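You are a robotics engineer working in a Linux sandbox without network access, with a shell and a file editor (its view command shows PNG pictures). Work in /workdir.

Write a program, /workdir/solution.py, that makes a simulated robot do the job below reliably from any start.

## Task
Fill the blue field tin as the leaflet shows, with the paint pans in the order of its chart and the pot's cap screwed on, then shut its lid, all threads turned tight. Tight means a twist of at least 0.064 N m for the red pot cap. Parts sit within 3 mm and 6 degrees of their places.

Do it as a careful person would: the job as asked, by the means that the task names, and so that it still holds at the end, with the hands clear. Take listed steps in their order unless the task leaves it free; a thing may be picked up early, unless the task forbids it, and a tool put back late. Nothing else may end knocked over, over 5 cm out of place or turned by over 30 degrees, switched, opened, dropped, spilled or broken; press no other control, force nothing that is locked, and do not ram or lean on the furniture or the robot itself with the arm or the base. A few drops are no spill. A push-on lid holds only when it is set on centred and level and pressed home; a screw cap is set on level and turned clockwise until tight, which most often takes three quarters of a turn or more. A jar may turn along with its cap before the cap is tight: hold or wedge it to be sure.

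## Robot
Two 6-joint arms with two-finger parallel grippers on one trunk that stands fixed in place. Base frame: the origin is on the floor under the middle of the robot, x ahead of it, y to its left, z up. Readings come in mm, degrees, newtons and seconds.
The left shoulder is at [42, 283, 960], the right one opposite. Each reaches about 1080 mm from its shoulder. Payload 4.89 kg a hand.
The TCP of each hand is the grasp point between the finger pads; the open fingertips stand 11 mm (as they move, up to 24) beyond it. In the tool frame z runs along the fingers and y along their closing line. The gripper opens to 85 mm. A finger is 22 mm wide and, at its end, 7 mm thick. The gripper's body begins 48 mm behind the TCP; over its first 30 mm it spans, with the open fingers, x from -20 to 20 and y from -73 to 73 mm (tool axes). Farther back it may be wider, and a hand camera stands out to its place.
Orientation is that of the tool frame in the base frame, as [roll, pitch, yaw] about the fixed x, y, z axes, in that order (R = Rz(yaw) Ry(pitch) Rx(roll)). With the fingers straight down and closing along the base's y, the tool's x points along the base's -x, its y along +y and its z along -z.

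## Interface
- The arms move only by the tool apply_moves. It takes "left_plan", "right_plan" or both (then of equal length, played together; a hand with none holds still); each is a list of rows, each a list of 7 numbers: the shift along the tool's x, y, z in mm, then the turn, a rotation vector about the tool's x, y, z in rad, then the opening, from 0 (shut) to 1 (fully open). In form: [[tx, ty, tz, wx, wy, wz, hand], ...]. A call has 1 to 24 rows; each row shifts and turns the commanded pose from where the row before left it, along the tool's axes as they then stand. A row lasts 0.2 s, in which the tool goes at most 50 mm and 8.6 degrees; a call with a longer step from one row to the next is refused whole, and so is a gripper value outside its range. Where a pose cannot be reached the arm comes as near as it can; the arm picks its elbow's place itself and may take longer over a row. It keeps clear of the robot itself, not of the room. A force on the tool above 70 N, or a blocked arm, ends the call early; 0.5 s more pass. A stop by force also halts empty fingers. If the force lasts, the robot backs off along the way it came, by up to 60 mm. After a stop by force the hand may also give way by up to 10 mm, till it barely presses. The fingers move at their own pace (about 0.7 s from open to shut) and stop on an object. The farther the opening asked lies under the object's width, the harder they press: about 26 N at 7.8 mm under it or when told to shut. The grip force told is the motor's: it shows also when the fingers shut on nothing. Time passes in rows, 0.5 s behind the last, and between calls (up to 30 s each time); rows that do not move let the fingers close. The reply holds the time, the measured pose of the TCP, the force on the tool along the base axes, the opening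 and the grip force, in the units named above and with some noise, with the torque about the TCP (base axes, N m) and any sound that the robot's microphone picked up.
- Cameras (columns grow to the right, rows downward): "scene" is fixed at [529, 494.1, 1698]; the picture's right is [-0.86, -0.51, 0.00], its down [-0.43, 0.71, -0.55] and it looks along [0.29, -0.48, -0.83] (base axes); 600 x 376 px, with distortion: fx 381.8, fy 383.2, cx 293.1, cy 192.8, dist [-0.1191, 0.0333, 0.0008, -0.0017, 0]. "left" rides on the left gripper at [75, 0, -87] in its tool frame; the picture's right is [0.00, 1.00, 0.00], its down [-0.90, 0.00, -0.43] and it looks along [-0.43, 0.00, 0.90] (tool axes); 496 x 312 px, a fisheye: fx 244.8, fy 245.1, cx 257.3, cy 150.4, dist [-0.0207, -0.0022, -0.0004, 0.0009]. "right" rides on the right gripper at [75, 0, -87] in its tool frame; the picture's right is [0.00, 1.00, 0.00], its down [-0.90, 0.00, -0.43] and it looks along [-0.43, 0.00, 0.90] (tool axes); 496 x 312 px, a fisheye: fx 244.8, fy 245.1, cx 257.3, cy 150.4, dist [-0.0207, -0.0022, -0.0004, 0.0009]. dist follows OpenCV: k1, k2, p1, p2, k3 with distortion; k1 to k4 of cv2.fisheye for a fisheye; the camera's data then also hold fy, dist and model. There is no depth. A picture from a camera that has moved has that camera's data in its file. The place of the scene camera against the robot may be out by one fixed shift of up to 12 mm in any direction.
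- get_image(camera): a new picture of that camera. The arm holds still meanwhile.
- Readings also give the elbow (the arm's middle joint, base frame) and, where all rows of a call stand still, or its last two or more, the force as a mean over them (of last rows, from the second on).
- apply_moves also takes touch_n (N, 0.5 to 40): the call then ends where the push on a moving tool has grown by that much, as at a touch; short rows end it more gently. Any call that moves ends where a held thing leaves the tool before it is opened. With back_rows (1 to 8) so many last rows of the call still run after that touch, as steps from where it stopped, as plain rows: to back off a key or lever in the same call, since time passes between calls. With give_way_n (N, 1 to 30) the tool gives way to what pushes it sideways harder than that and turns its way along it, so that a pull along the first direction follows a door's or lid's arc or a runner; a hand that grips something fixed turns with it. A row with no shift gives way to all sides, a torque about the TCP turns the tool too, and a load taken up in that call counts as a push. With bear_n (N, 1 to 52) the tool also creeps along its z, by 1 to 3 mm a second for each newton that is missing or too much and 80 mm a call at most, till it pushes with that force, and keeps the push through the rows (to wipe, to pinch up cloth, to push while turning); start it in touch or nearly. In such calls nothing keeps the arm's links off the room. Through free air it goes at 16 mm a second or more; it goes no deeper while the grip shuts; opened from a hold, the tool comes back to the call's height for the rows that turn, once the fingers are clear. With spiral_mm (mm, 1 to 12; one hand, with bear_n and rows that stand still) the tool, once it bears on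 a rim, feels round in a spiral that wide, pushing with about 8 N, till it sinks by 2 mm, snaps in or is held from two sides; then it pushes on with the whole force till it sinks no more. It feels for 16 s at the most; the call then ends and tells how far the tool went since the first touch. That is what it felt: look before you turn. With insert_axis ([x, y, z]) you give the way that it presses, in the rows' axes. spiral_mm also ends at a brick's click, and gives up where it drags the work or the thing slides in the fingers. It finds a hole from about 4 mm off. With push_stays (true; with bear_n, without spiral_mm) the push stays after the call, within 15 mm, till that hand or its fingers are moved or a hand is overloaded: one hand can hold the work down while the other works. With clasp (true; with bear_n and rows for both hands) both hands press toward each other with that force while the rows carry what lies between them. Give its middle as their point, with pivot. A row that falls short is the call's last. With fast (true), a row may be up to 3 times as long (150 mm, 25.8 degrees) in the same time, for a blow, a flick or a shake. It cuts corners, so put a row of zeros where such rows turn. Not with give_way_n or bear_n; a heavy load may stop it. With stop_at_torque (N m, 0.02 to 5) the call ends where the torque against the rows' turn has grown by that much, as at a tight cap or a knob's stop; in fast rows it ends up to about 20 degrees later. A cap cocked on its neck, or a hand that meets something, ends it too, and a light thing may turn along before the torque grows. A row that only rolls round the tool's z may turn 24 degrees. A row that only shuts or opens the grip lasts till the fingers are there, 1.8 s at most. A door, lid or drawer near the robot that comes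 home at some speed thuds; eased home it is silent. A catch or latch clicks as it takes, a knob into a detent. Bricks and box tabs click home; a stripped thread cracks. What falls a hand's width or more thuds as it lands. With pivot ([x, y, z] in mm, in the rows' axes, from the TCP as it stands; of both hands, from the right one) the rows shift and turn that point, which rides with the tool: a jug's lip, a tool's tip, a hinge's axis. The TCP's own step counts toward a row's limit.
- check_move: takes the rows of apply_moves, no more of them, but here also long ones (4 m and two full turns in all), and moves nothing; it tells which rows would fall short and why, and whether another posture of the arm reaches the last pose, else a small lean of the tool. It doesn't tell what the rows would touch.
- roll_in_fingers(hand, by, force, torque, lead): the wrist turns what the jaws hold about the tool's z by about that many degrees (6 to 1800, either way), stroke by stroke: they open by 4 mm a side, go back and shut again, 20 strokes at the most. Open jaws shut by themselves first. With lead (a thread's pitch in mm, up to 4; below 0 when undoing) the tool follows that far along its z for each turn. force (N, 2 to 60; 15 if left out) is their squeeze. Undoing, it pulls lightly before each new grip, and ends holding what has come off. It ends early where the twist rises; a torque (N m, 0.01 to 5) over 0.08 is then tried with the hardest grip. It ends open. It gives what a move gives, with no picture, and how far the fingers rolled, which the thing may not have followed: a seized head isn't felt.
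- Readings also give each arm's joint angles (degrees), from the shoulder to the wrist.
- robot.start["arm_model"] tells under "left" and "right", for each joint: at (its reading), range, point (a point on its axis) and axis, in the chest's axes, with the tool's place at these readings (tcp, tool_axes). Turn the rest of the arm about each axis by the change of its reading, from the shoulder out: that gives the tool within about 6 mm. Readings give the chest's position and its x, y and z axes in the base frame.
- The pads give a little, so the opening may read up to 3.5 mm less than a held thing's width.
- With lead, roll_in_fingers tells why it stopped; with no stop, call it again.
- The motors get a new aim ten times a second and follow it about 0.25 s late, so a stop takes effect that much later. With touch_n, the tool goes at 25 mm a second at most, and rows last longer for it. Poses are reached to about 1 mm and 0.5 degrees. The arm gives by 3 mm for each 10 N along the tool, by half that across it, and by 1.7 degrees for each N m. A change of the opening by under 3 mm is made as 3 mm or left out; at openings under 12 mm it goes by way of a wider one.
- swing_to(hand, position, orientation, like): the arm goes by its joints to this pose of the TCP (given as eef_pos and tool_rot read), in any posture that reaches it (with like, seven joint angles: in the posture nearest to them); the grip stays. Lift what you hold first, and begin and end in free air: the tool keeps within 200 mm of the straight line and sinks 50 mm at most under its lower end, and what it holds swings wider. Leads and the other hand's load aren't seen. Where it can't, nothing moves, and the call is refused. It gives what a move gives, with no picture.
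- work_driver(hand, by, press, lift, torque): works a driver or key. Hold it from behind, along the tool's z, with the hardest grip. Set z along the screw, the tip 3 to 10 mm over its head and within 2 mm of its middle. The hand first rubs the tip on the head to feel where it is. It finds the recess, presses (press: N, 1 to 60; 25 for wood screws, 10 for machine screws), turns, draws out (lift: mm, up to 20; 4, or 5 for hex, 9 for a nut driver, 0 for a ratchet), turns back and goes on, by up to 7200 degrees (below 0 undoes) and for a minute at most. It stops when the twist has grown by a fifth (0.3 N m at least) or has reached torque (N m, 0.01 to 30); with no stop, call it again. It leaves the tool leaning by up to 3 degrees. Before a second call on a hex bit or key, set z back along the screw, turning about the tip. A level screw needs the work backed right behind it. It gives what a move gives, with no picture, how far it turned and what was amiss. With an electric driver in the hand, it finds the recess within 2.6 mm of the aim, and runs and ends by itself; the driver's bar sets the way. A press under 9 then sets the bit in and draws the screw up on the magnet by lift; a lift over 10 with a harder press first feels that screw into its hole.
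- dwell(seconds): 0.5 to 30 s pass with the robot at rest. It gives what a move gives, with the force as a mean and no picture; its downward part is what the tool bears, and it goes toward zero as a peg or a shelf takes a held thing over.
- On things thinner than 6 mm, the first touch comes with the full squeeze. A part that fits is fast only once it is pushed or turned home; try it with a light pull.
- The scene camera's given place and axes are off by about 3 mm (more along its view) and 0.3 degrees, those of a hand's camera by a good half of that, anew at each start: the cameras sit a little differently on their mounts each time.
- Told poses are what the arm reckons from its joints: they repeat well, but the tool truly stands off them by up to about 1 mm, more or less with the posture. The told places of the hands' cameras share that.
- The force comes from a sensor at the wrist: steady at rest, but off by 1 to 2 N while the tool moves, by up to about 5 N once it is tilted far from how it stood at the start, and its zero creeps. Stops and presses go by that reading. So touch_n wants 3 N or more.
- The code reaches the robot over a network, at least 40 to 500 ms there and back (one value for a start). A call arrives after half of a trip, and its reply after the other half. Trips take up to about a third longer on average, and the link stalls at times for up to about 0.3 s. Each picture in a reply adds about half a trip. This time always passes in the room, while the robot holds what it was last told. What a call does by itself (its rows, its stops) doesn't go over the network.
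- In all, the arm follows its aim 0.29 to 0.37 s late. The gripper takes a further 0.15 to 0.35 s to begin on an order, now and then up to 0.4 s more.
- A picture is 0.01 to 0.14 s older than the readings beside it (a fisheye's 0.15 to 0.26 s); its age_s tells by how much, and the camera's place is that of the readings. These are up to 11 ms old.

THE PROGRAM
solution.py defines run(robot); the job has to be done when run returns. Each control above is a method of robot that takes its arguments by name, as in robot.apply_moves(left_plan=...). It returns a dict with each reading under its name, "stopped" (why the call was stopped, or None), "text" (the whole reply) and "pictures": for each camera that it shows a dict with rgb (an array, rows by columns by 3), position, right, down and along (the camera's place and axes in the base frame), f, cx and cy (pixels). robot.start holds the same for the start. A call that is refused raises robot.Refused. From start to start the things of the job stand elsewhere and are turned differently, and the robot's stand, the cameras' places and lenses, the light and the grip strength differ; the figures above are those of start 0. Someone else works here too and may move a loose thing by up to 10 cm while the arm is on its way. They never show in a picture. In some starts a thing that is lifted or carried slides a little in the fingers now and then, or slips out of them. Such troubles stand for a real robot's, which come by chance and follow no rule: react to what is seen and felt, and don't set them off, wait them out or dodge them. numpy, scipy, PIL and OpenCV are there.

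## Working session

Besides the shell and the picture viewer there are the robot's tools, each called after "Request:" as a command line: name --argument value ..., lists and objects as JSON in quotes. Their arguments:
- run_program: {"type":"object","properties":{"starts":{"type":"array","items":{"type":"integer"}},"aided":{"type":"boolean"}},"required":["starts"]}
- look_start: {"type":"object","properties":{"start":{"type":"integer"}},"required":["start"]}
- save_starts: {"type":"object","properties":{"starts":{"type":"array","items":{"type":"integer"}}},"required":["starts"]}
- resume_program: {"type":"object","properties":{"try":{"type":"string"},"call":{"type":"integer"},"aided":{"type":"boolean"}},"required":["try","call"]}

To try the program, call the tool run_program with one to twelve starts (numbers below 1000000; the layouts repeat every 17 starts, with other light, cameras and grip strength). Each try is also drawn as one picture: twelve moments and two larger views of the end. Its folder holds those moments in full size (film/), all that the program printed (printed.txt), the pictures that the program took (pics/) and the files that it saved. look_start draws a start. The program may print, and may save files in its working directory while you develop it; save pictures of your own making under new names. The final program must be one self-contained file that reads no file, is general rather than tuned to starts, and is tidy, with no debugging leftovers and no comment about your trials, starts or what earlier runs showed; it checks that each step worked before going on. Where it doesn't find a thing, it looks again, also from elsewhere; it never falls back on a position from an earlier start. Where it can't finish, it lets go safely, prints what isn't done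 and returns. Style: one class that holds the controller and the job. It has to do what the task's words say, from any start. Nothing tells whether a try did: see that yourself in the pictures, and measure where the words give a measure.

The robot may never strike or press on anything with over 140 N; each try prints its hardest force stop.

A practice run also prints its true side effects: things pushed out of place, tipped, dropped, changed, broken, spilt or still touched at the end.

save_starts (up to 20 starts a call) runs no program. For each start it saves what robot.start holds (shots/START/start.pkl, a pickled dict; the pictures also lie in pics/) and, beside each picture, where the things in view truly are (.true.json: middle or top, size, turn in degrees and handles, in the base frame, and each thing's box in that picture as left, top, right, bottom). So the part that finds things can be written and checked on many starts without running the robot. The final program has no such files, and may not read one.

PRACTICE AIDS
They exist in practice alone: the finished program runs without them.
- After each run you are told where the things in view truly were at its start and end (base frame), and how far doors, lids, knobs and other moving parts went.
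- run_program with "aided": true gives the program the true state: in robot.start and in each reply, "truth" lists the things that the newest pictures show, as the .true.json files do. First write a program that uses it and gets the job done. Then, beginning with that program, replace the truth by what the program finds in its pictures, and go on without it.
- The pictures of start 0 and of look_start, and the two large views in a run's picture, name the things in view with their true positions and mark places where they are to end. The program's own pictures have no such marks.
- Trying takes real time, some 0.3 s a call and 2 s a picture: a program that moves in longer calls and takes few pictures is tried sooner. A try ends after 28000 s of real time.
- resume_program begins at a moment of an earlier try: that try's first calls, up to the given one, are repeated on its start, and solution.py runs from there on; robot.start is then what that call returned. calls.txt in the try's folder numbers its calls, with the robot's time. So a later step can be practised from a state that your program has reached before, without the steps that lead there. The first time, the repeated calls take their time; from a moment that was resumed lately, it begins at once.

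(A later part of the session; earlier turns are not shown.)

```bash
cd /workdir; sed -n 420,730p src/job.py
```

```text
        views, blocks = sum(surveys.values(), []), self.blocks([])
        self.mat = area_at(frame, 0, 0, 90, 330)
        for view in views:
            view.mat = mat_colour(view, self.mat, blocks)
        self.mat = find_mat(views, frame, blocks)
        self.mat.pose[2, 3] = right.level
        self.leaflet = leaflet_boxes(views, self.mat, blocks)
        self.fixtures = [box(-400, 600, -900, 900, -50, -MAT_THICKNESS, self.mat.pose),
                         box(*np.c_[-self.mat.half, self.mat.half].ravel(), -MAT_THICKNESS, 0, self.mat.pose),
                         *self.leaflet]
        for arm in (left, right):
            self.mat.pose[2, 3] = arm.level
            self.take_stock(self.side_of(arm), surveys[arm.name])
        self.read_chart()
        self.use(right)
        self.record = self.look_inside(right, -self.facing())
        for thing in self.things:
            if thing.kind == "brush":
                self.fixtures += [box(x - 4, x + 4, -12, 12, -12, 3, thing.pose) for x in (-50, 50)]

    def read_chart(self):
        for slot, (x, y, z) in zip(self.slots, SWATCHES):
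            colours = []
            for tin, views in (arm.chart for arm in self.arms.values()):
                for view in views:
                    view.mat = mat_colour(view, self.mat, moved_boxes(tin, tin_boxes(LID_OPEN)))
                colours.append(face_colour(tin @ lid_pose(LID_OPEN) @ pose([x, y, 0]), z, -1, views))
            colours = [c for c in colours if c is not None]
            if not colours:
                raise Setback("the chart in the lid could not be read")
            slot.swatch = np.mean(colours, axis=0)

    def part_for(self, slot):
        """The loose part that belongs in a slot; pans are shared out by their likeness to the chart."""
        loose = [t for t in self.things if t.kind == slot.kind and not any(s.thing is t for s in self.slots)]
        if slot.kind != "pan" or not loose:
            return loose[0] if loose else None
        empty = [s for s in self.slots if s.kind == "pan" and s.thing is None]
        gaps = np.array([[min(5, colour_gap(t.paint, s.swatch)) for t in loose] for s in empty])
        for i, j in zip(*linear_sum_assignment(gaps ** 2 - [4 * t.support for t in loose])):
            if empty[i] is slot and gaps[i, j] < 4:
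                self.note("colour gap", gaps[i, j], np.sort(gaps[i])[:2])  #dev
                return loose[j]

    # ---- planning ----

    def awkwardness(self, arm, T, widths, world, wanted, exits, spare):
        """A cost for working the fingers between two widths at a pose and leaving it by the given shifts. It is
        infinite if that cannot be done with `spare` mm of reach and a tenth as much room."""
        if lean_of(T) > 68 - spare or not all(self.reaches(arm, shifted(T, d), spare) for d in (0, *exits)):
            return np.inf
        body = np.vstack([gripper_boxes(widths[0])[:8:4], gripper_boxes(widths[1])])
        clearance = min(gap(self.hand_boxes(arm, shifted(T, d), body), world) for d in (0, *exits))
        if clearance < 0.15 * spare - 0.7:
            return np.inf
        return 3 * max(0, wanted - clearance) + 0.1 * lean_of(T) + 0.005 * abs(lean_and_yaw(T)[1])

    def best_goal(self, arm, grip, width, goals, world, spare):
        """The best of the poses, each with a cost, in which a part held by that grip could be set down."""
        best = (np.inf, None)
        for cost, goal in goals:
            T = goal @ grip
            if cost + 0.15 * lean_of(T) < best[0] and not (self.in_tin(goal) and lean_of(T) > 40 - spare):
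                cost += 0.05 * lean_of(T) + self.awkwardness(arm, T, (width - 2, width + 5), world, 2,
                                                             [15 * Z, 32 * Z], spare)
                best = min(best, (cost, goal), key=lambda b: b[0])
        return best

    def plan(self, arm, thing, goals, crosswise, under=None):
        """The best way to take a part so that it can be set down in one of the goals; None if there is none."""
        kind, world = KINDS[thing.kind], self.obstacles(thing)
        world_at_goal = self.obstacles(thing, under)
        options = [(cost + 0.1 * lean_of(thing.pose @ S @ grip), n, S, grip, width)
                   for n, (cost, grip, width) in enumerate(grasps(thing.kind, crosswise)) for S in kind.alike
                   if lean_of(thing.pose @ S @ grip) <= 60]
        best, places = SimpleNamespace(cost=np.inf), {}
        for cost, n, S, grip, width in sorted(options, key=lambda o: o[0]):
            if cost >= best.cost:
                break
            if n not in places:
                places[n] = self.best_goal(arm, grip, width, goals, world_at_goal, SPARE)
            T = thing.pose @ S @ grip
            cost += places[n][0] - 0.1 * lean_of(T)
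            for margin, extra in ((14, 0), (8, 2), (4, 5)):
                if cost + extra < best.cost:
                    total = cost + extra + self.awkwardness(arm, T, (width - 2, width + margin), world, 3,
                                                            [-20 * T[:3, 2], -45 * T[:3, 2], 20 * Z, 40 * Z], SPARE)
                    if total < best.cost:
                        best = SimpleNamespace(cost=total, turned=S, grip=grip, width=width, opening=width + margin,
                                               goal=places[n][1])
        return best if best.cost < np.inf and self.has_ways(arm, thing, best, world_at_goal) else None

    def has_ways(self, arm, thing, plan, world):
        """Whether the hand can get to a part, and on with it, as a plan has it."""
        at_part, body = thing.pose @ plan.turned @ plan.grip, gripper_boxes(plan.opening)
        loaded = np.vstack([gripper_boxes(plan.width), moved_boxes(inverse(plan.grip), KINDS[thing.kind].box)])
        return (self.route(arm, self.waiting_pose(arm), backed_off(at_part, 45), body, world) and self.route(
            arm, shifted(at_part, CARRY * Z), shifted(plan.goal @ plan.grip, CARRY * Z), loaded, world))

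    def goals(self, slot):
        place = self.tin @ slot.pose
        if slot.kind == "cap":
            place[:2, 3] = apply(self.under(slot).pose, 12 * Z)[:2]
        return [(0, place @ S) for S in KINDS[slot.kind].alike]

    def under(self, slot):
        """The pot, for the slot of the cap."""
        return next(s.thing for s in self.slots if s.kind == "pot") if slot.kind == "cap" else None

    def direct_plan(self, arm, thing, slot):
        """A plan to take a part straight to its slot. The cap is left to an arm that can stand upright over it."""
        point = apply(self.tin, slot.pose[:3, 3])
        if self.holder or slot.kind == "cap" and self.serves(self.other(arm), point) > self.serves(arm, point):
            return None
        return self.plan(arm, thing, self.goals(slot), False, self.under(slot))

    def free_spots(self, arm, taker, thing):
        """Places on the mat with room for one arm to set a part down and for the same or the other to take it."""
        world = np.vstack([self.blocks([t for t in self.things if t is not thing]), *self.fixtures[2:]])
        ys = np.outer(sorted({arm.side, taker.side}), np.arange(100, 331, 10.0)).ravel()
        chosen = []

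        def rating(p):
            room = gap(box(-1, 1, -1, 1, 0, 99, pose(p))[None], world)
            return (room > 22, self.serves(arm, p) + self.serves(taker, p),
                    min(70, room) - 0.02 * np.linalg.norm(p - thing.pose[:3, 3]))

        points = grid(self.mat.pose, np.arange(-90, 61, 10.0), ys, 0).reshape(-1, 3)
        for point in sorted(points, key=rating, reverse=True):
            if all(np.linalg.norm(point - other) > 35 for other in chosen):
                chosen.append(point)
        return chosen[:4]

    def onward_cost(self, arm, thing, slot, T):
        """The cost of taking a part straight to its slot if it lay at the pose T."""
        lying, thing.pose = thing.pose, T
        plan = self.may_work(arm, T[:3, 3]) and self.direct_plan(arm, thing, slot)
        thing.pose = lying
        return plan.cost if plan else np.inf

    def staging_goals(self, taker, thing, slot, spot, attitudes):
        """Poses, each with a cost, in which to set a part down; from a slant it drops onto its nearest face."""
        kind, goals = KINDS[thing.kind], []
        period, slants = 360 // (kind.turns or 12), [(0, X), *itertools.product((15, 30), (X, -X, Y, -Y))]
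        for yaw in range(0, period, 30):
            onward = 0
            if attitudes is UPRIGHT and not self.holder:
                onward = self.onward_cost(taker, thing, slot, pose(spot + kind.size[2] / 2 * Z, turn(Z, yaw)))
                onward = onward if thing.flat and tilt_of(thing.pose) < 45 else min(onward, 40)
            for (slant, axis), more, attitude in itertools.product(slants, range(0, 360, period), attitudes):
                R = turn(Z, yaw + more) @ turn(axis, slant) @ attitude
                goals.append((onward + 0.15 * slant, pose(spot + half_height(thing.kind, R) * Z, R)))
        return sorted((goal for goal in goals if goal[0] < np.inf), key=lambda goal: goal[0])

    def staging_plan(self, arm, thing, slot, attitudes):
        """A plan to set a part aside in one of the attitudes, for the other arm if the slot is far for this one."""
        takers, plans = [arm], []
        if not (self.holder or self.serves(arm, apply(self.tin, slot.pose[:3, 3]))):
            takers.append(self.other(arm))
        for taker in takers:
            for spot in self.free_spots(arm, taker, thing):
                goals = self.staging_goals(taker, thing, slot, spot, attitudes)
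                plan = goals and self.plan(arm, thing, goals, True)
                if plan and plan.cost < 20:
                    return plan
                plans += [plan] if plan else []
        return min(plans, key=lambda plan: plan.cost, default=None)

    # ---- handling ----

    def choose_plan(self, thing, slot):
        """A plan for one of the arms to take a part to its slot or, where one grip cannot do that, to a place from
        which it can be done. Where the lid is in the way, the other hand holds it down."""
        arms = self.arms_near(thing.pose)
        for attitudes, arm in itertools.product(([], UPRIGHT, TOPPLED), arms):
            if not self.may_work(arm, thing.pose[:3, 3]) or attitudes is TOPPLED and tilt_of(thing.pose) < 45:
                continue
            plan = self.staging_plan(arm, thing, slot, attitudes) if attitudes else self.direct_plan(arm, thing, slot)
            if plan:
                plan.arm, plan.direct = arm, not attitudes
                self.note("PLAN", slot.name, arm.name, plan.direct, plan.cost, "flat" * thing.flat, np.r_[lean_and_yaw(thing.pose @ plan.turned @ plan.grip)], np.r_[lean_and_yaw(plan.goal @ plan.grip)], plan.opening, inverse(plan.grip)[:3, 3])  #dev
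                return plan
        if self.holder is arms[1] or over_edge(self.behind_lid(), thing.pose[:3, 3]) > 0:
            raise Setback(f"the {slot.name} cannot be taken where it lies")
        self.lower_lid(arms[1])
        return self.choose_plan(thing, slot)

    def approach(self, thing, slot):
        """Brings a hand over a part, looking again from near by. Gives the plan for taking it."""
        views = []

        def measure():
            before = thing.pose
            self.refit(thing, views)
            change = np.linalg.norm(untwist(inverse(before) @ thing.pose).reshape(2, 3), axis=1)
            self.note("close look", thing.support, "flat" * thing.flat, tilt_of(thing.pose), untwist(inverse(before) @ thing.pose))  #dev
            if thing.support < FOUND - 0.05 or change[0] > 10:
                self.doubts.append(before[:3, 3])
                raise Setback(f"the {slot.name} is not where it was")
            if self.part_for(slot) is not thing:
                raise Setback(f"from near by the {slot.name} has another colour")
            return (change < [3, 5]).all()

        if not thing.flat:
            self.use(next(arm for arm in self.arms_near(thing.pose) if arm is not self.holder))
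            views += [self.look_from(self.arm, downward(thing.pose[:3, 3] + 85 * Z, yaw), 50) for yaw in (70, -70)]
            measure()
        for _ in range(3):
            plan = self.choose_plan(thing, slot)
            self.use(plan.arm)
            plan.arm.opening = plan.opening
            self.travel(plan.arm, backed_off(thing.pose @ plan.turned @ plan.grip, 45))
            views.append(self.look(plan.arm))
            if measure():
                return plan
        raise Setback(f"the {slot.name} cannot be measured")

    def pick(self, arm, thing, plan):
        target = thing.pose @ plan.turned @ plan.grip
        self.go(arm, backed_off(target, 18))
        if self.feel(arm, target, 4, 6) is not None:
            raise Setback(f"the fingers meet something on their way to the {thing.kind}")
        self.trim(arm)
        self.set_grip(arm, plan.width - SQUEEZE)
        self.note("gripped", arm.width, self.reply[arm.name + "_grasp_force"], untwist(inverse(target) @ arm.tool))  #dev
        if not (self.holds(arm) and plan.width - SQUEEZE < arm.width < plan.width + 3):
            self.set_grip(arm, plan.opening)
            raise Setback(f"the fingers did not shut well on the {thing.kind}")
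        off = (inverse(arm.tool) @ target)[:3, 3]
        arm.load, arm.held = thing, shifted(inverse(plan.grip), off * [1, 0, 1])
        rise = self.tin[2, 3] + CARRY + half_height(thing.kind, thing.pose[:3, :3]) - thing.pose[2, 3]
        self.go(arm, shifted(arm.aim, max(rise, 15) * Z), step=15, rest=2)
        self.track_load(arm, self.look(arm))

    def holds(self, arm):
        return self.reply[arm.name + "_grasp_force"] > 1 and arm.width > arm.opening + 0.3

    def track_load(self, arm, view):
        """Measures how the held part sits between the fingers, where it may have slid down or swung."""
        thing, frame = arm.load, view.tool
        down, fits = -frame[2, :3] * [1, 0, 1], []
        for slid, swung in ((0, 0), (4, 0), (8, 0), (0, 15), (0, -15), (4, 15), (4, -15)):
            start = frame @ pose(arm.held[:3, 3] + slid * down, turn(Y, swung) @ arm.held[:3, :3])
            found = fit(KINDS[thing.kind].edges, start, [view], [2, 0.4, 0.5, 0.5, 3, 1], (5, 3, 2, 1.5, 1, 1),
                        axes=frame[:3, :3])
            stray = np.linalg.norm(found.pose[:3, 3] - start[:3, 3])
            fits.append((found.support - 0.04 * stray - 0.01 * slid - 0.25 * bool(slid or swung), found))
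        best = max(fits, key=lambda f: f[0])[1]
        self.note("held", best.support, untwist(inverse(frame) @ best.pose @ inverse(pose(rotation=arm.held[:3, :3]))) - [*arm.held[:3, 3], 0, 0, 0])  #dev
        if best.support < FOUND - 0.15:
            raise Setback("the part is not between the fingers as it should be")
        thing.pose, arm.held = best.pose, inverse(frame) @ best.pose

    def lower(self, arm, target, beyond=3.0):
        """Lowers the load over the target till it touches."""
        self.go(arm, pose([*target[:2, 3], arm.aim[2, 3]], target[:3, :3]))
        if self.feel(arm, shifted(target, 7 * Z), 5, 5) is None:
            self.trim(arm)
            self.move(arm, shifted(target, -beyond * Z), step=1.5, touch_n=4)

    def press_in(self, arm, target):
        """Presses the load into its place. Where it stays on a rim, the side push of the rim's bevel or else the
        torque tells which way it has to go. Gives how far above the target it ends."""
        aim, press = target, KINDS[arm.load.kind].press
        for attempt in range(3):
            if attempt:
                self.go(arm, shifted(arm.aim, 5 * Z), step=3)
            self.lower(arm, aim)
            touch = arm.tool[:3, 3] - target[:3, 3]  #dev
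            force, torque = arm.force, arm.torque
            self.move(arm, rest=9, bear_n=press)
            if not self.holds(arm):
                raise Setback(f"the {arm.load.kind} has slipped out of the fingers")
            force, torque, height = arm.force - force, arm.torque - torque, arm.tool[2, 3] - target[2, 3]
            self.note("pressed", touch, arm.tool[:3, 3] - target[:3, 3], force, 100 * torque, lean_and_yaw(target)[1])  #dev
            if height < SEATED:
                break
            side_push = force * [1, 1, 0]
            way = 0.8 * unit(side_push) if np.linalg.norm(side_push) > 0.2 * press else 1.6 * unit(np.cross(torque, Z))
            aim = pose([*arm.tool[:2, 3], target[2, 3]] + way, target[:3, :3])
        return height

    def release(self, arm, rise=35.0):
        arm.load.pose = arm.tool @ arm.held
        self.set_grip(arm, arm.opening + SQUEEZE + 5)
        arm.load = None
        self.go(arm, shifted(arm.aim, rise * Z), step=10, rest=2)

    def seat_for(self, arm, slot):
        """The pose of the hand that puts its load into the slot."""
        grip, goals = inverse(arm.held), []
        for _, goal in self.goals(slot):
            yaw = self.yaw_over_tin(goal @ grip)
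            wanted = self.yaw_over_tin(arm.aim) if self.in_tin(arm.aim) else 0 if slot.kind == "cap" else yaw
            goals.append((0.2 * abs(yaw - wanted), goal))
        _, goal = self.best_goal(arm, grip, arm.width, goals, self.obstacles(arm.load, self.under(slot)), 0)
        if goal is None:
            raise Setback(f"the {slot.name} does not go in as it is held")
        return goal @ grip

    def hover(self, arm, slot):
        """Brings the load over its slot, and measures both in one picture."""
        rise = max(CARRY - slot.pose[2, 3] + KINDS[slot.kind].size[2] / 2, 18)
        for _ in range(3):
            self.travel(arm, shifted(self.seat_for(arm, slot), rise * Z))
            view = self.look(arm)
            self.track_load(arm, view)
            if self.track_tin([view]):
                return
            self.search_tin(arm)
        raise Setback("the tin cannot be measured")
```

```bash
cd /workdir; sed -n 730,1012p src/job.py; cat src/dev.py
```

```text
        raise Setback("the tin cannot be measured")

    def insert(self, arm, thing, slot):
        for attempt in range(2):
            if attempt:
                self.go(arm, shifted(arm.aim, 20 * Z), step=10)
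            self.hover(arm, slot)
            height = self.press_in(arm, self.seat_for(arm, slot))
            if height < SEATED or slot.kind == "cap" and height < 3:
                break
        if height > 6:
            raise Setback(f"the {slot.name} does not go down into its place")
        if slot.kind == "cap":
            self.screw(arm)
        self.release(arm)
        side = np.sign(slot.pose[1, 3] if abs(slot.pose[1, 3]) > 20 else -self.yaw_over_tin(arm.aim))
        record = self.look_inside(arm, side or 1)
        self.check(thing, slot, record.views, KINDS[slot.kind].leeway)
        if slot.thing is not None:
            self.record = record

    def turn_cap(self, arm, degrees, rest=0, **options):
        """Turns the held cap clockwise about its axis while bearing on it. Tells whether nothing stopped that."""
        axis = pose(apply(arm.tool, arm.held[:3, 3]))
        angles = np.linspace(0, degrees, int(degrees / 7) + 2)[1:]
        path = [axis @ pose(rotation=turn(Z, -a)) @ inverse(axis) @ arm.aim for a in angles]
        return self.play(arm, path + path[-1:] * rest, bear_n=8, **options)

    def free_turn(self, arm, way):
        """How far the hand can turn clockwise (way 1) or back (way -1) before its wrist or the lid stops it.
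        A leaning hand would swing its wrist out, so it only starts the thread."""
        limit = min(WRIST - 3 + way * self.wrist(arm, arm.aim).roll, STROKE + way * self.yaw_over_tin(arm.aim))
        return np.clip(limit, 0, 10 if way > 0 and lean_of(arm.aim) > 6 else np.inf)

    def screw(self, arm):
        """Screws the held cap on, stroke by stroke. Once it gets stiff, small steps go on till the twist is tight."""
        width, free = KINDS["cap"].size[0], arm.torque[2]
        for _ in range(14):
            if not self.turn_cap(arm, self.free_turn(arm, 1), stop_at_torque=0.06):
                self.note("stiff", arm.tool[:3, 3] - self.tin[:3, 3], lean_and_yaw(arm.tool)[1], 100 * arm.torque)  #dev
                twists = []
                while len(twists) < 15 and self.free_turn(arm, 1) > 0:
                    self.turn_cap(arm, 2, rest=4)
                    twists.append(arm.torque[2] - free)
                    self.note("step", lean_and_yaw(arm.tool)[1], arm.force, 100 * arm.torque, 100 * free)  #dev
                    if len(twists) > 1 and min(twists[-2:]) > TIGHT:
                        return
            self.note("stroke", arm.tool[:3, 3] - self.tin[:3, 3], lean_and_yaw(arm.tool)[1], arm.force, 100 * arm.torque)  #dev
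            self.set_grip(arm, width + 10)
            above = [*apply(arm.tool, arm.held[:3, 3])[:2], self.tin[2, 3] + 24.5 + fingertip(width)]
            self.go(arm, downward(above, lean_and_yaw(arm.aim)[1] + self.free_turn(arm, -1)))
            self.trim(arm)
            free = arm.torque[2]
            self.set_grip(arm, width - SQUEEZE)
            arm.held[:2, 3] = 0
        raise Setback("the cap does not get tight")

    def check(self, thing, slot, views, leeway):
        """Measures a part that was put into a slot, and marks the slot as filled only if it sits well."""
        kind = KINDS[thing.kind]
        goal = min((T for _, T in self.goals(slot)), key=lambda T: np.linalg.norm(untwist(inverse(T) @ thing.pose)))
        goal = shifted(goal, -THREAD * Z * (slot.kind == "cap"))
        blocks = self.blocks([t for t in self.things if t is not thing and t is not self.under(slot)])
        found = None
        for start in [goal] + [goal @ pose(2 * Z, turn(axis, 12)) for axis in (X, -X, Y, -Y)]:
            other = fit(kind.seated, start, views, [2, 2, 2, 6, 6, 4], (4, 3, 2, 1.5, 1, 1), blocks)
            if found is None or other.support > found.support + 0.1:
                found = other
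        off = untwist(inverse(goal) @ found.pose) * [1, 1, 1, slot.kind != "brush", 1, kind.turns > 0]
        edge_lifted = off[2] + np.radians(np.abs(off[3:5])) @ kind.size[1::-1] / 2 > 1
        off[3:5] *= edge_lifted
        self.note("check", slot.name, found.support, off)  #dev
        sits = found.support > FOUND and (np.linalg.norm(off.reshape(2, 3), axis=1) < leeway).all()
        slot.thing = thing if sits else None
        thing.pose, thing.flat = (goal, True) if sits else (found.pose, False)
        if found.support < FOUND:
            raise Setback(f"the {slot.name} is not to be seen in its place")

    def set_aside(self, arm, goal):
        target = goal @ inverse(arm.held)
        self.travel(arm, shifted(target, CARRY * Z))
        self.lower(arm, target, 8)
        self.release(arm)

    def bring(self, thing, slot):
        if over_edge(self.behind_lid(), thing.pose[:3, 3]) > 0:
            self.open_lid()
        elif self.holder is None and self.facing() > 0 and over_edge(self.behind_lid(110), thing.pose[:3, 3]) < -25:
            self.lower_lid(self.arms_near(thing.pose)[1])
        plan = self.approach(thing, slot)
        self.pick(plan.arm, thing, plan)
        if plan.direct:
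            self.insert(plan.arm, thing, slot)
        else:
            self.set_aside(plan.arm, plan.goal)
            self.use(self.arms_near(plan.goal)[0])
            self.take_stock(self.side_of(self.arm), self.survey_views(self.arm, self.mat.pose))
            self.open_lid()

    def let_go(self):
        """After a setback: draws the hand back, and puts down on the mat whatever it still holds."""
        arm, thing = self.arm, self.arm.load
        if thing is not None:
            thing.pose = arm.tool @ arm.held
            if not self.holds(arm):
                arm.load = None
        if arm is not self.holder:
            self.move(arm, backed_off(arm.tool, 20), shifted(backed_off(arm.tool, 20), 20 * Z), step=10, touch_n=10)
        if arm.load is not None:
            R = (downward([0, 0, 0]) @ arm.held)[:3, :3]
            self.set_aside(arm, pose(self.free_spots(arm, arm, thing)[0] + half_height(thing.kind, R) * Z, R))

    def find_tin_again(self, arm):
        self.open_lid()
        self.use(arm)
        if not self.track_tin([self.look_from(arm, self.over_tin(arm, -30, 20, 170))]):
            self.search_tin(arm)

    def search_side(self, arm, lost, again):
        """Looks anew at this arm's side of the table, and with more care round the place where a part was lost."""
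        self.find_tin_again(arm)
        views = self.survey_views(arm, self.mat.pose, again)
        if lost is not None and not self.in_tin(lost.pose) and self.arms_near(lost.pose)[0] is arm:
            above = np.r_[lost.pose[:2, 3], self.tin[2, 3] + 150]
            views += [self.look_from(arm, downward(above, yaw)) for yaw in (80, -80)]
        self.take_stock(self.side_of(arm), views)

    def search_behind(self):
        """Has one hand hold the lid down while the other looks at what the lid has hidden."""
        if self.holder is None:
            self.lower_lid(self.arms["left"])
        arm = self.other(self.holder)
        self.use(arm)
        views = [self.look_from(arm, self.over_tin(arm, x, y, 120, yaw * arm.side * self.facing()))
                 for x, y, yaw in ((110, 90, 0), (170, 70, -80), (150, -20, -65))]
        self.take_stock(self.behind_lid(), views)

    def find_again(self, slot, lost, again):
        """Looks for a slot's part, first where it was last known to be and then everywhere else."""
        near, far = self.arms_near(lost.pose if lost else self.arm.tool)
        self.things = [t for t in self.things if t is not lost]
        searches = {1: lambda: self.search_side(near, lost, again), 3: lambda: self.search_side(far, lost, again),
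                    0 if self.holder else 4: self.search_behind}
        if lost is not None:
            searches[0 if self.in_tin(lost.pose) else 2] = lambda: self.search_inside(lost)
        for rank in sorted(searches):
            searches[rank]()
            if self.part_for(slot) is not None:
                return
        self.doubts.clear()

    def fill(self, slot):
        """Tries to put the slot's part in, with a fresh look after each setback."""
        last, upset, searches = None, False, 0
        self.doubts.clear()
        for _ in range(12):
            try:
                if upset:
                    self.let_go()
                if upset or self.part_for(slot) is None:
                    self.find_again(slot, last, searches)
                upset = False
                if self.part_for(slot) is None:
                    searches += 1
                else:
                    last = self.part_for(slot)
                    self.bring(last, slot)
            except Setback as setback:
                print(f"Trying again: {setback}.")
                self.note("SETBACK", setback)  #dev
                upset = True
            if slot.thing is not None or searches == 3:
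                break
        if upset:
            self.let_go()
        self.save(slot.name)  #dev

    def fill_all(self, slots):
        """Fills the empty slots kind by kind; what does not work gets a second turn after the others of its kind."""
        for kind in KINDS:
            group = [slot for slot in slots if slot.kind == kind]
            for slot in 2 * group:
                if slot.thing is None:
                    self.fill(slot)
            for slot in group:
                if slot.thing is None:
                    raise Setback(f"the {slot.name} could not be put in")

    def inspect(self):
        """Checks once more all that is in the tin; the pot is judged by its cap, which hides it."""
        self.find_tin_again(self.arm)
        views = [view for side in (1, -1) for view in self.look_inside(self.arm, side).views]
        for slot in self.slots:
            if slot.thing is not None and slot.kind != "pot":
                self.check(slot.thing, slot, views, (3, 6))

    def hold_for(self, arm, degrees, drawn):
        return self.tin @ lid_hold(degrees, drawn, arm.side * self.facing(), self.facing())

    def lead_lid(self, holds):
        """Leads the lid through some holds, each an angle and which finger lies against the lid."""
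        arm = self.holder
        path = [arm.aim] + [self.hold_for(arm, *hold) for hold in holds]
        self.play(arm, [T for a, b in zip(path, path[1:]) for T in self.between(arm, a, b, 5, 4)], touch_n=12)

    def lower_lid(self, arm):
        """Takes the open lid's side loosely between the jaws and eases it down till it rests on the lower finger."""
        self.find_tin_again(arm)
        arm.opening = LID_JAWS
        self.travel(arm, backed_off(self.hold_for(arm, LID_OPEN, 0.5), 55))
        self.holder, self.lid = arm, LID_LOW
        self.lead_lid([(LID_OPEN, 0.5), *((angle, 1) for angle in np.linspace(LID_OPEN, 65, 9)),
                       *((angle, 0) for angle in (55, 47, 39, 31, LID_LOW))])

    def leave_lid(self, degrees):
        arm, self.holder, self.lid = self.holder, None, degrees
        self.go(arm, backed_off(arm.aim, 55), step=10)
        return arm

    def open_lid(self):
        """If a hand holds the lid down, it leads the lid back to its stop."""
        if self.holder is not None:
            self.use(self.holder)
            self.lead_lid([*((angle, 0) for angle in np.linspace(LID_LOW, LID_OPEN, 13)), (LID_OPEN, 0.5)])
            self.find_tin_again(self.leave_lid(LID_OPEN))

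    def shut_lid(self):
        """Eases the lid down, and feels whether it is home."""
        arm = min(self.arms.values(), key=lambda a: np.linalg.norm(a.shoulder - self.tin[:3, 3]))
        self.lower_lid(arm)
        self.lead_lid([(angle, 0) for angle in (16, 11, 7, 4)])
        self.go(arm, shifted(arm.aim, 15 * arm.side * self.facing() * self.tin[:3, 1]), step=3)
        self.leave_lid(LID_OPEN)
        spot = downward(self.over_tin(arm, -30 - 15 * self.facing(), 70, LID_TOP + fingertip(0))[:3, 3])
        arm.opening = 0
        self.go(arm, shifted(arm.aim, 40 * Z), shifted(spot, 60 * Z), rest=2)
        if self.feel(arm, shifted(spot, -5 * Z), 5, 4) is not None:
            self.move(arm, rest=8, bear_n=6)
        height = arm.tool[2, 3] - spot[2, 3]
        self.note("lid", height)  #dev
        self.go(arm, shifted(spot, 60 * Z))
        if height < -2:
            raise Setback("the lid has not come down")
        self.lid = 0 if height < 2 else LID_LOW

    def park(self):
        self.open_lid()
        for arm in sorted(self.arms.values(), key=lambda a: a is not self.arm):
            self.travel(arm, self.waiting_pose(arm))

    def persist(self, step):
        """Does a step, and begins it anew after a setback, twice at most."""
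        for _ in range(2):
            try:
                return step()
            except Setback as setback:
                print(f"Trying again: {setback}.")
                self.note("SETBACK", setback)  #dev
                self.let_go()
        step()

    def run(self):
        try:
            self.persist(self.prepare)
            self.fill_all(self.slots[:-1])
            self.persist(self.inspect)
            self.fill_all(self.slots)
            self.persist(self.shut_lid)
        except Setback as setback:
            print(f"Giving up: {setback}.")
        try:
            if self.lid != 0:
                self.let_go()
            self.persist(self.park)
        except Setback as setback:
            print(f"The hands may not be clear: {setback}.")
        undone = [f"the {slot.name} is not in its place" for slot in self.slots if slot.thing is None]
        undone += ["the lid is not shut"] * (self.lid != 0)
        print(f"Not done: {'; '.join(undone)}." if undone else "The tin is filled and shut.")


def run(robot):
    Packer(robot).run()


import pickle, time, os, traceback
np.set_printoptions(precision=1, suppress=True, linewidth=200)
T0 = time.time(); LOG = []; OUT = []; CALLS = [0]
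def _note(self, *a):
    OUT.append('%4d %5.0f ' % (CALLS[0], self.reply.get('clock', 0)) + 'p%-3d ' % (len(LOG) - 1) + ' '.join('%.2f' % x if isinstance(x, float) else str(x).replace('array', '').replace('np.float64', '') for x in a))
def _log(self, arm, picture):
    LOG.append(dict(pic=picture, h=arm.name, w=arm.width, error=arm.error, mount=arm.mount, call=CALLS[0], truth=self.robot.truth, tin=self.tin, held=arm.held if arm.load else None,
                    things=[(t.kind, t.pose, t is arm.load) for t in self.things], mat=self.mat, lid=self.lid))
def _save(self, name):
    os.makedirs('state', exist_ok=True)
    for a in self.arms.values(): a.chart = None
    pickle.dump({k: v for k, v in vars(self).items() if k != 'robot'}, open('state/%d.pkl' % CALLS[0], 'wb')); self.note('SAVED', name)
Packer.note, Packer.log, Packer.save = _note, _log, _save
class Spy:
    def __init__(s, r): s.r = r; s.start = r.start; s.Refused = r.Refused; s.truth = None
    def __getattr__(s, n):
        f = getattr(s.r, n)
        def g(**k):
            r = f(**k); CALLS[0] += 1; s.truth = r.get('truth')
            if r.get('stopped') and 'as much as was asked' not in r['stopped'] or 'sound' in r['text'].lower() or 'heard' in r['text'].lower(): OUT.append('%4d      REPLY %s' % (CALLS[0], ' | '.join(l for l in r['text'].split('\n') if not l.startswith(('left_', 'right_', 'chest', 'clock')))[:400]))
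            return r
        return g
def run(robot):
    spy = Spy(robot)
    try:
        if RESUME:
            job = Packer.__new__(Packer); vars(job).update(pickle.load(open(RESUME[0], 'rb'))); job.robot = spy; CALLS[0] = RESUME[1]
            RESUME[2](job)
        else:
            job = Packer(spy); job.run()
        robot.get_image(camera='scene')
    except Exception:
        OUT.append(traceback.format_exc()); print(traceback.format_exc()[-600:])
    finally:
        pickle.dump(LOG, open('log.pkl', 'wb')); open('notes.txt', 'w').write('\n'.join(OUT) + '\n')
        print('real %.0f s, %d calls, %d pictures' % (time.time() - T0, CALLS[0], len(LOG)))
RESUME = None
```

```bash
cd /workdir; sed -n 1,360p src/core.py
```

```text
import itertools
from types import SimpleNamespace

import cv2
import numpy as np
from scipy import ndimage
from scipy.optimize import linear_sum_assignment
from scipy.spatial.transform import Rotation

X, Y, Z = np.eye(3)


def turn(axis, degrees):
    return Rotation.from_rotvec(np.radians(degrees) * np.asarray(axis, float)).as_matrix()


def pose(position=(0, 0, 0), rotation=np.eye(3)):
    T = np.eye(4)
    T[:3, :3], T[:3, 3] = rotation, position
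    return T


def inverse(T):
    return pose(-T[:3, 3] @ T[:3, :3], T[:3, :3].T)


def apply(T, points):
    return np.asarray(points, float) @ T[:3, :3].T + T[:3, 3]


def shifted(T, shift):
    return pose(T[:3, 3] + shift, T[:3, :3])


def unit(v):
    return v / (np.linalg.norm(v, axis=-1, keepdims=True) + 1e-12)


def twist(d):
    """The pose made of a shift (mm) and a rotation vector (degrees)."""
    return pose(d[:3], turn(d[3:], 1))


def untwist(T):
    return np.r_[T[:3, 3], Rotation.from_matrix(T[:3, :3]).as_rotvec(degrees=True)]


def yaw_of(T):
    return np.degrees(np.arctan2(T[1, 0] - T[0, 1], T[0, 0] + T[1, 1]))


def tilt_of(T):
    return np.degrees(np.arccos(np.clip(T[2, 2], -1, 1)))


def rectangle(a, b, x=0, y=0):
    return np.array([[a, b], [-a, b], [-a, -b], [a, -b]], float) + [x, y]


def circle(r):
    t = np.radians(np.arange(0, 360, 10))
    return r * np.c_[np.cos(t), np.sin(t)]


def edge_rows(point, tangent, outward, face, other_face, colour):
    columns = [point, tangent, outward, face, other_face, colour]
    return np.hstack([np.broadcast_to(c, (len(point), np.shape(c)[-1])) for c in columns])


def loop(polygon, z, step, margin):
    points, tangents = [], []
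    for a, b in zip(polygon, np.roll(polygon, -1, 0)):
        length = np.linalg.norm(b - a)
        n = max(1, int((length - 2 * margin) / step))
        for k in range(n):
            points.append([*((a + b) / 2 + unit(b - a) * step * (k - (n - 1) / 2)), z])
            tangents.append([*unit(b - a), 0])
    return np.array(points), np.array(tangents), np.cross(tangents, Z)


def patch(polygon, z, colour, step=2.0, margin=1.0):
    return edge_rows(*loop(polygon, z, step, margin), Z, 0 * Z, colour)


def solid(polygon, z0, z1, colour, step=2.0, margin=1.0):
    rows = []
    for z, face in ((z0, -Z), (z1, Z)):
        point, tangent, out = loop(polygon, z, step, margin)
        rows.append(edge_rows(point, tangent, out + face, face, out, colour))
    sides = np.cross(unit(np.c_[np.roll(polygon, -1, 0) - polygon, np.zeros(len(polygon))]), Z)
    before = np.roll(sides, 1, 0)
    for z in np.arange(z0 + margin + step / 2, z1 - margin, step):
        rows.append(edge_rows(np.c_[polygon, np.full(len(polygon), z)], Z, sides + before, sides, before, colour))
    return np.vstack(rows)


def hollow(polygon, z0, z1, colour, step=2.0, margin=1.0):
    point, tangent, out = loop(polygon, z0, step, margin)
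    return np.vstack([edge_rows(point, tangent, out, -out, 0 * Z, colour),
                      edge_rows(point + (z1 - z0) * Z, tangent, out, out, 0 * Z, colour)])


def placed(T, edges):
    moved = edges.copy()
    moved[:, :15] = (edges[:, :15].reshape(-1, 3) @ T[:3, :3].T).reshape(-1, 15)
    moved[:, :3] += T[:3, 3]
    return moved


WHITE = np.array([0, 0, 0, 1.0])
BRIGHT = np.array([1, 1, 1, 0]) / 3
YELLOW = np.array([0.5, 0.5, -1, 0])
RED = np.array([1, -0.5, -0.5, 0])
BLUE = np.array([-1, 0, 1.0, 0])


def project(view, points):
    c = apply(inverse(view.camera), points)
    r = np.hypot(c[..., 0], c[..., 1]) + 1e-9
    t = np.arctan2(r, c[..., 2])
    bent = t * (1 + np.polyval([*view.dist[::-1], 0], t * t))
    return c[..., :2] * (bent / r)[..., None] * view.focal + view.centre


def sample(image, pixels):
    pixels = np.asarray(pixels, np.float32)
    return cv2.remap(image, pixels[..., 0], pixels[..., 1], cv2.INTER_LINEAR)


def hidden(points, eye, boxes, margin=1.0):
    """Tells for each point whether one of the boxes lies between it and the eye."""
    boxes = np.reshape(boxes, (-1, 15))
    axes, half = boxes[:, 3:12].reshape(-1, 3, 3), boxes[:, 12:] + margin
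    start = np.einsum("bij,bj->bi", axes, eye - boxes[:, :3])
    way = ((points - eye) @ axes.reshape(-1, 3).T).reshape(*points.shape[:-1], len(boxes), 3) + 1e-9
    middle, span = -start / way, half / np.abs(way)
    return ((middle - span).max(-1) < np.minimum((middle + span).min(-1), 1)).any(-1)


def in_sight(view, points, blocks=()):
    pixels = project(view, points)
    return (sample(view.mask, np.atleast_3d(pixels.T).T).reshape(points.shape[:-1]) > 0.99) & ~hidden(
        points, view.camera[:3, 3], blocks)


def match(view, edges, reach, blocks=()):
    """Looks across each visible edge point for the expected colour step, about `reach` pixels to each side."""
    point, tangent, outward, face, other = (edges[:, k:k + 3] for k in range(0, 15, 3))
    sight = view.camera[:3, 3] - point
    seen = (((face * sight).sum(1) > 0) != ((other * sight).sum(1) > 0)) & in_sight(view, point, blocks)
    if not seen.any():
        return np.zeros((0, 3)), np.zeros((0, 3)), np.zeros(0), np.zeros(0)
    point, sight = point[seen], sight[seen]
    normal = unit(np.cross(tangent[seen], sight))
    normal *= np.sign((normal * outward[seen]).sum(1))[:, None]
    pixel = np.linalg.norm(sight, axis=1) / view.focal[0]
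    n = int(np.ceil(4 * reach)) + 2
    steps = np.arange(-n, n + 1) / 2
    ends = project(view, np.stack([point, point + normal * pixel[:, None]], 1))
    line = ends[:, :1] + steps[:, None] * (ends[:, 1:] - ends[:, :1])
    profile = (sample(view.image, line) * edges[seen, None, 15:]).sum(2)
    fall = profile[:, :-2] - profile[:, 2:]
    inner = fall[:, 1:-1]
    peak = (inner > fall[:, :-2]) & (inner >= fall[:, 2:])
    rating = np.sqrt(np.maximum(inner, 0)) * peak * np.exp(-0.5 * (steps[2:-2] / reach) ** 2)
    k = rating.argmax(1)
    a, b, c = (fall[np.arange(len(k)), k + j] for j in range(3))
    offset = steps[2:-2][k] + 0.25 * np.clip((a - c) / np.minimum(a - 2 * b + c, -1e-6), -1, 1)
    trust = np.clip((b - 2.5) / 6, 0, 1) * (rating.max(1) > 0)
    return point, normal / pixel[:, None], offset, trust


def fit(edges, start, views, spread, reaches=(4, 3, 2, 1.5, 1, 1), blocks=(), axes=None):
    """Fits an edge model to pictures. `spread` tells how far each of the six coordinates may stray from `start`,
    along the given axes (the base's if none). The support is the share of the edges that is truly there."""
    frame = pose(start[:3, 3], np.eye(3) if axes is None else axes)
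    T, local, stiff = frame, inverse(frame) @ start, 1 / np.square(spread)
    for reach in reaches:
        model = placed(T @ local, edges)
        point, normal, offset, trust = map(np.concatenate, zip(*(match(v, model, reach, blocks) for v in views)))
        if len(point) < 12:
            return SimpleNamespace(pose=start, support=0.0, evidence=-np.inf)
        point, normal = (point - T[:3, 3]) @ frame[:3, :3], normal @ frame[:3, :3]
        J = np.c_[normal, np.radians(np.cross(point, normal))]
        away = inverse(frame) @ T
        d = robust_step(J, offset, trust, reach, stiff, untwist(away))
        T = frame @ pose(away[:3, 3] + d[:3], turn(d[3:], 1) @ away[:3, :3])
    good = trust * np.exp(-0.5 * ((offset - J @ d) / 0.8) ** 2)
    return SimpleNamespace(pose=T @ local, support=good.mean(), evidence=(good - 0.45).sum())


def box(x0, x1, y0, y1, z0, z1, T=np.eye(4)):
    low, high = np.array([x0, y0, z0], float), np.array([x1, y1, z1], float)
    return np.r_[apply(T, (low + high) / 2), T[:3, :3].T.ravel(), np.abs(high - low) / 2]


def moved_boxes(T, boxes):
    boxes = np.array(boxes, float).reshape(-1, 15)
    boxes[:, :12] = (boxes[:, :12].reshape(-1, 3) @ T[:3, :3].T).reshape(-1, 12)
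    boxes[:, :3] += T[:3, 3]
    return boxes


def fingertip(width):
    return np.sqrt(57.15 ** 2 - ((width - 10) / 2) ** 2) - 32.7


def gripper_boxes(width):
    a, t = width / 2, fingertip(width)
    boxes = []
    for s in (1, -1):
        boxes += [box(-11, 11, s * a, s * (a + 7.3), t - 37.5, t),
                  box(-8, 8, s * (a + 7), s * (a + 13.5), t - 37.5, t - 6),
                  box(-15, 15, s * a, s * (a + 24), t - 56, t - 33),
                  box(-15, 15, s * a, s * (a + 34), t - 60, t - 41)]
    return np.array(boxes + [box(-20, 20, -a - 40, a + 40, -60, t - 55), box(-20, 20, -73, 73, -85, -55),
                             box(-38, 38, -38, 38, -150, -70), box(-57, -30, -18, 18, -122, -82),
                             box(30, 99, -20, 20, -120, -78), box(-48, 48, -48, 48, -300, -140)])


def masked(view, boxes, mask, grow=2):
    mask = mask.copy()
    signs = np.array([s for s in itertools.product((-1, 0, 1), repeat=3)])
    for b in boxes:
        outline = project(view, b[:3] + (signs * b[12:]) @ b[3:12].reshape(3, 3))
        hull = cv2.convexHull(np.round(outline).astype(np.int32))
        cv2.fillConvexPoly(mask, hull, 0)
        cv2.polylines(mask, [hull], True, 0, 2 * grow + 1)
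    return mask


def camera_pose(picture):
    axes = np.array([picture["right"], picture["down"], picture["along"]]).T
    return pose(picture["position"], Rotation.from_matrix(axes).as_matrix())


def make_view(picture, tool, width, error=np.eye(4)):
    rgb = np.asarray(picture["rgb"])
    told = camera_pose(picture)
    smooth = cv2.GaussianBlur(rgb.astype(np.float32), (0, 0), 0.6)
    view = SimpleNamespace(
        rgb=rgb, image=np.dstack([smooth, smooth.min(2)]), told=told, camera=told, tool=tool,
        dist=np.array(picture["dist"]), focal=np.array([picture["f"], picture["fy"]]),
        centre=np.array([picture["cx"], picture["cy"]]))
    view.camera = tool @ error @ inverse(tool) @ told
    rows, columns = np.indices(rgb.shape[:2])
    view.frame = (np.hypot(columns - view.centre[0], rows - view.centre[1]) < view.focal[0]).astype(np.float32)
    view.frame[rows > view.centre[1] + 0.54 * view.focal[1]] = 0
    view.frame[:3] = view.frame[-3:] = view.frame[:, :3] = view.frame[:, -3:] = 0
    view.mask = masked(view, moved_boxes(tool, gripper_boxes(width)[:8]), view.frame)
    return view


def gap(A, B):
    """A lower bound of the distance between two sets of boxes; below 0 where they overlap."""
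    d = B[None, :, :3] - A[:, None, :3]
    Ra, Rb = A[:, 3:12].reshape(-1, 3, 3), B[:, 3:12].reshape(-1, 3, 3)
    C = np.abs(np.einsum("aik,bjk->abij", Ra, Rb))
    along_a = np.abs(np.einsum("aik,abk->abi", Ra, d)) - A[:, None, 12:] - np.einsum("abij,bj->abi", C, B[:, 12:])
    along_b = np.abs(np.einsum("bjk,abk->abj", Rb, d)) - B[None, :, 12:] - np.einsum("abij,ai->abj", C, A[:, 12:])
    return np.maximum(along_a.max(2), along_b.max(2)).min()


DOWN = np.diag([-1.0, 1.0, -1.0])


def downward(position, yaw=0.0):
    return pose(position, turn(Z, yaw) @ DOWN)


def lean_and_yaw(T):
    z = T[:3, 2]
    lean = unit(np.cross(-Z, z)) * np.degrees(np.arccos(np.clip(-z[2], -1, 1)))
    return lean, yaw_of(turn(lean, -1) @ T[:3, :3] @ DOWN)


FLOOR, CELL_TOP, WALL_TOP = 4.0, 8.0, 13.5
HINGE = np.array([62.5, 0, 14.0])
LID_OPEN, LID_LOW, LID_TOP, LID_JAWS = 118.0, 22.0, 35.5, 48.0


def lid_pose(degrees):
    return pose(HINGE, turn(Y, degrees))


SWATCHES = [(x, 12.25 + 22.6 * (2.5 - k), 19.75) for x in (-93.9, -39.6) for k in range(6)]


def tin_edges():
    outside = solid(rectangle(61.3, 116.2), 0.8, WALL_TOP, -WHITE, 5, 8)
    chart = np.vstack([patch(rectangle(16.1, 9.5, x, y), z, -WHITE, 9, 1) for x, y, z in SWATCHES])
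    chart[:, 9:12] *= -1
    return np.vstack([hollow(rectangle(58.4, 113.5), FLOOR, WALL_TOP, WHITE, 5, 8), outside[outside[:, 0] < 60],
                      placed(lid_pose(LID_OPEN), chart)])


TIN_EDGES = tin_edges()


def grid(T, xs, ys, z):
    x, y = np.meshgrid(xs, ys, indexing="ij")
    return apply(T, np.stack([x, y, np.full(x.shape, z)], -1))


def seen_at(view, points, blocks=()):
    """The picture's colours at a grid of points, and which of the points are in sight."""
    return sample(view.image, project(view, points)), in_sight(view, points, blocks)


def find_tin(view, height):
    eye = view.camera[:3, 3]
    xs, ys = eye[0] + np.arange(-350, 350, 2.0), eye[1] + np.arange(-450, 450, 2.0)
    image, valid = seen_at(view, grid(np.eye(4), xs, ys, height))
    white = ndimage.gaussian_filter(image[..., 3], 1) * valid
    best = SimpleNamespace(pose=None, support=0.0, evidence=0.0)
    for level in np.percentile(white[valid], 98) * np.array([0.5, 0.6, 0.7, 0.8, 0.9]):
        labels, _ = ndimage.label(ndimage.binary_opening(white > level))
        for k in np.flatnonzero(np.bincount(labels.ravel())[1:] > 1500) + 1:
            (i, j), (a, b), angle = cv2.minAreaRect(np.argwhere(labels == k).astype(np.float32))
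            if a > b:
                a, b, angle = b, a, angle + 90
            scale = 113 / b
            if not (0.7 < scale < 1.4 and 45 < a * scale < 70):
                continue
            middle = eye + scale * (np.array([xs[0] + 2 * i, ys[0] + 2 * j, height]) - eye)
            for yaw in (angle, angle + 180):
                found = fit(TIN_EDGES, pose(middle - FLOOR * Z, turn(Z, yaw)), [view], [20, 20, 30, 0.01, 0.01, 10],
                            (5, 4, 3, 2, 1.5, 1, 1))
                best = max(best, found, key=lambda f: f.evidence)
    return best


def calibrate(views, tin, height_known):
    """Finds the tin's pose and how the hand camera truly sits, from several views by that camera."""
    x = np.zeros(10)
    stiff = 1 / np.square([9, 9, 0.01 if height_known else 9, 3, 2, 2, 3 if height_known else 0.01, 0.2, 0.2, 0.2])
    for reach in (5, 4, 3, 2, 1.5, 1, 1, None):
        T, error = shifted(tin, x[:3]) @ pose(rotation=turn(Z, x[3])), twist(x[4:])
        for view in views:
            view.camera = view.tool @ error @ inverse(view.tool) @ view.told
        if reach is None:
            return T, error, float(np.mean(trust * np.exp(-0.5 * (offset / 0.7) ** 2)))
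        found = []
        for view in views:
            point, normal, offset, trust = match(view, placed(T, TIN_EDGES), reach)
            in_tool = normal @ view.tool[:3, :3]
            found.append((np.c_[normal, np.radians(np.cross(point - T[:3, 3], normal)[:, 2]), -in_tool,
                                -np.radians(np.cross(apply(inverse(view.tool), point), in_tool))], offset, trust))
        J, offset, trust = (np.concatenate(c) for c in zip(*found))
        x = x + robust_step(J, offset, trust, reach, stiff, x)


def robust_step(J, offset, trust, reach, stiff, away):
    d = np.zeros(len(stiff))
    for scale in (2 * reach, reach, 0.6 * reach):
        w = trust / (1 + ((offset - J @ d) / scale) ** 2) ** 2 / reach ** 2
        d = np.linalg.solve((J.T * w) @ J + np.diag(stiff), J.T @ (w * offset) - stiff * away)
    return d
```

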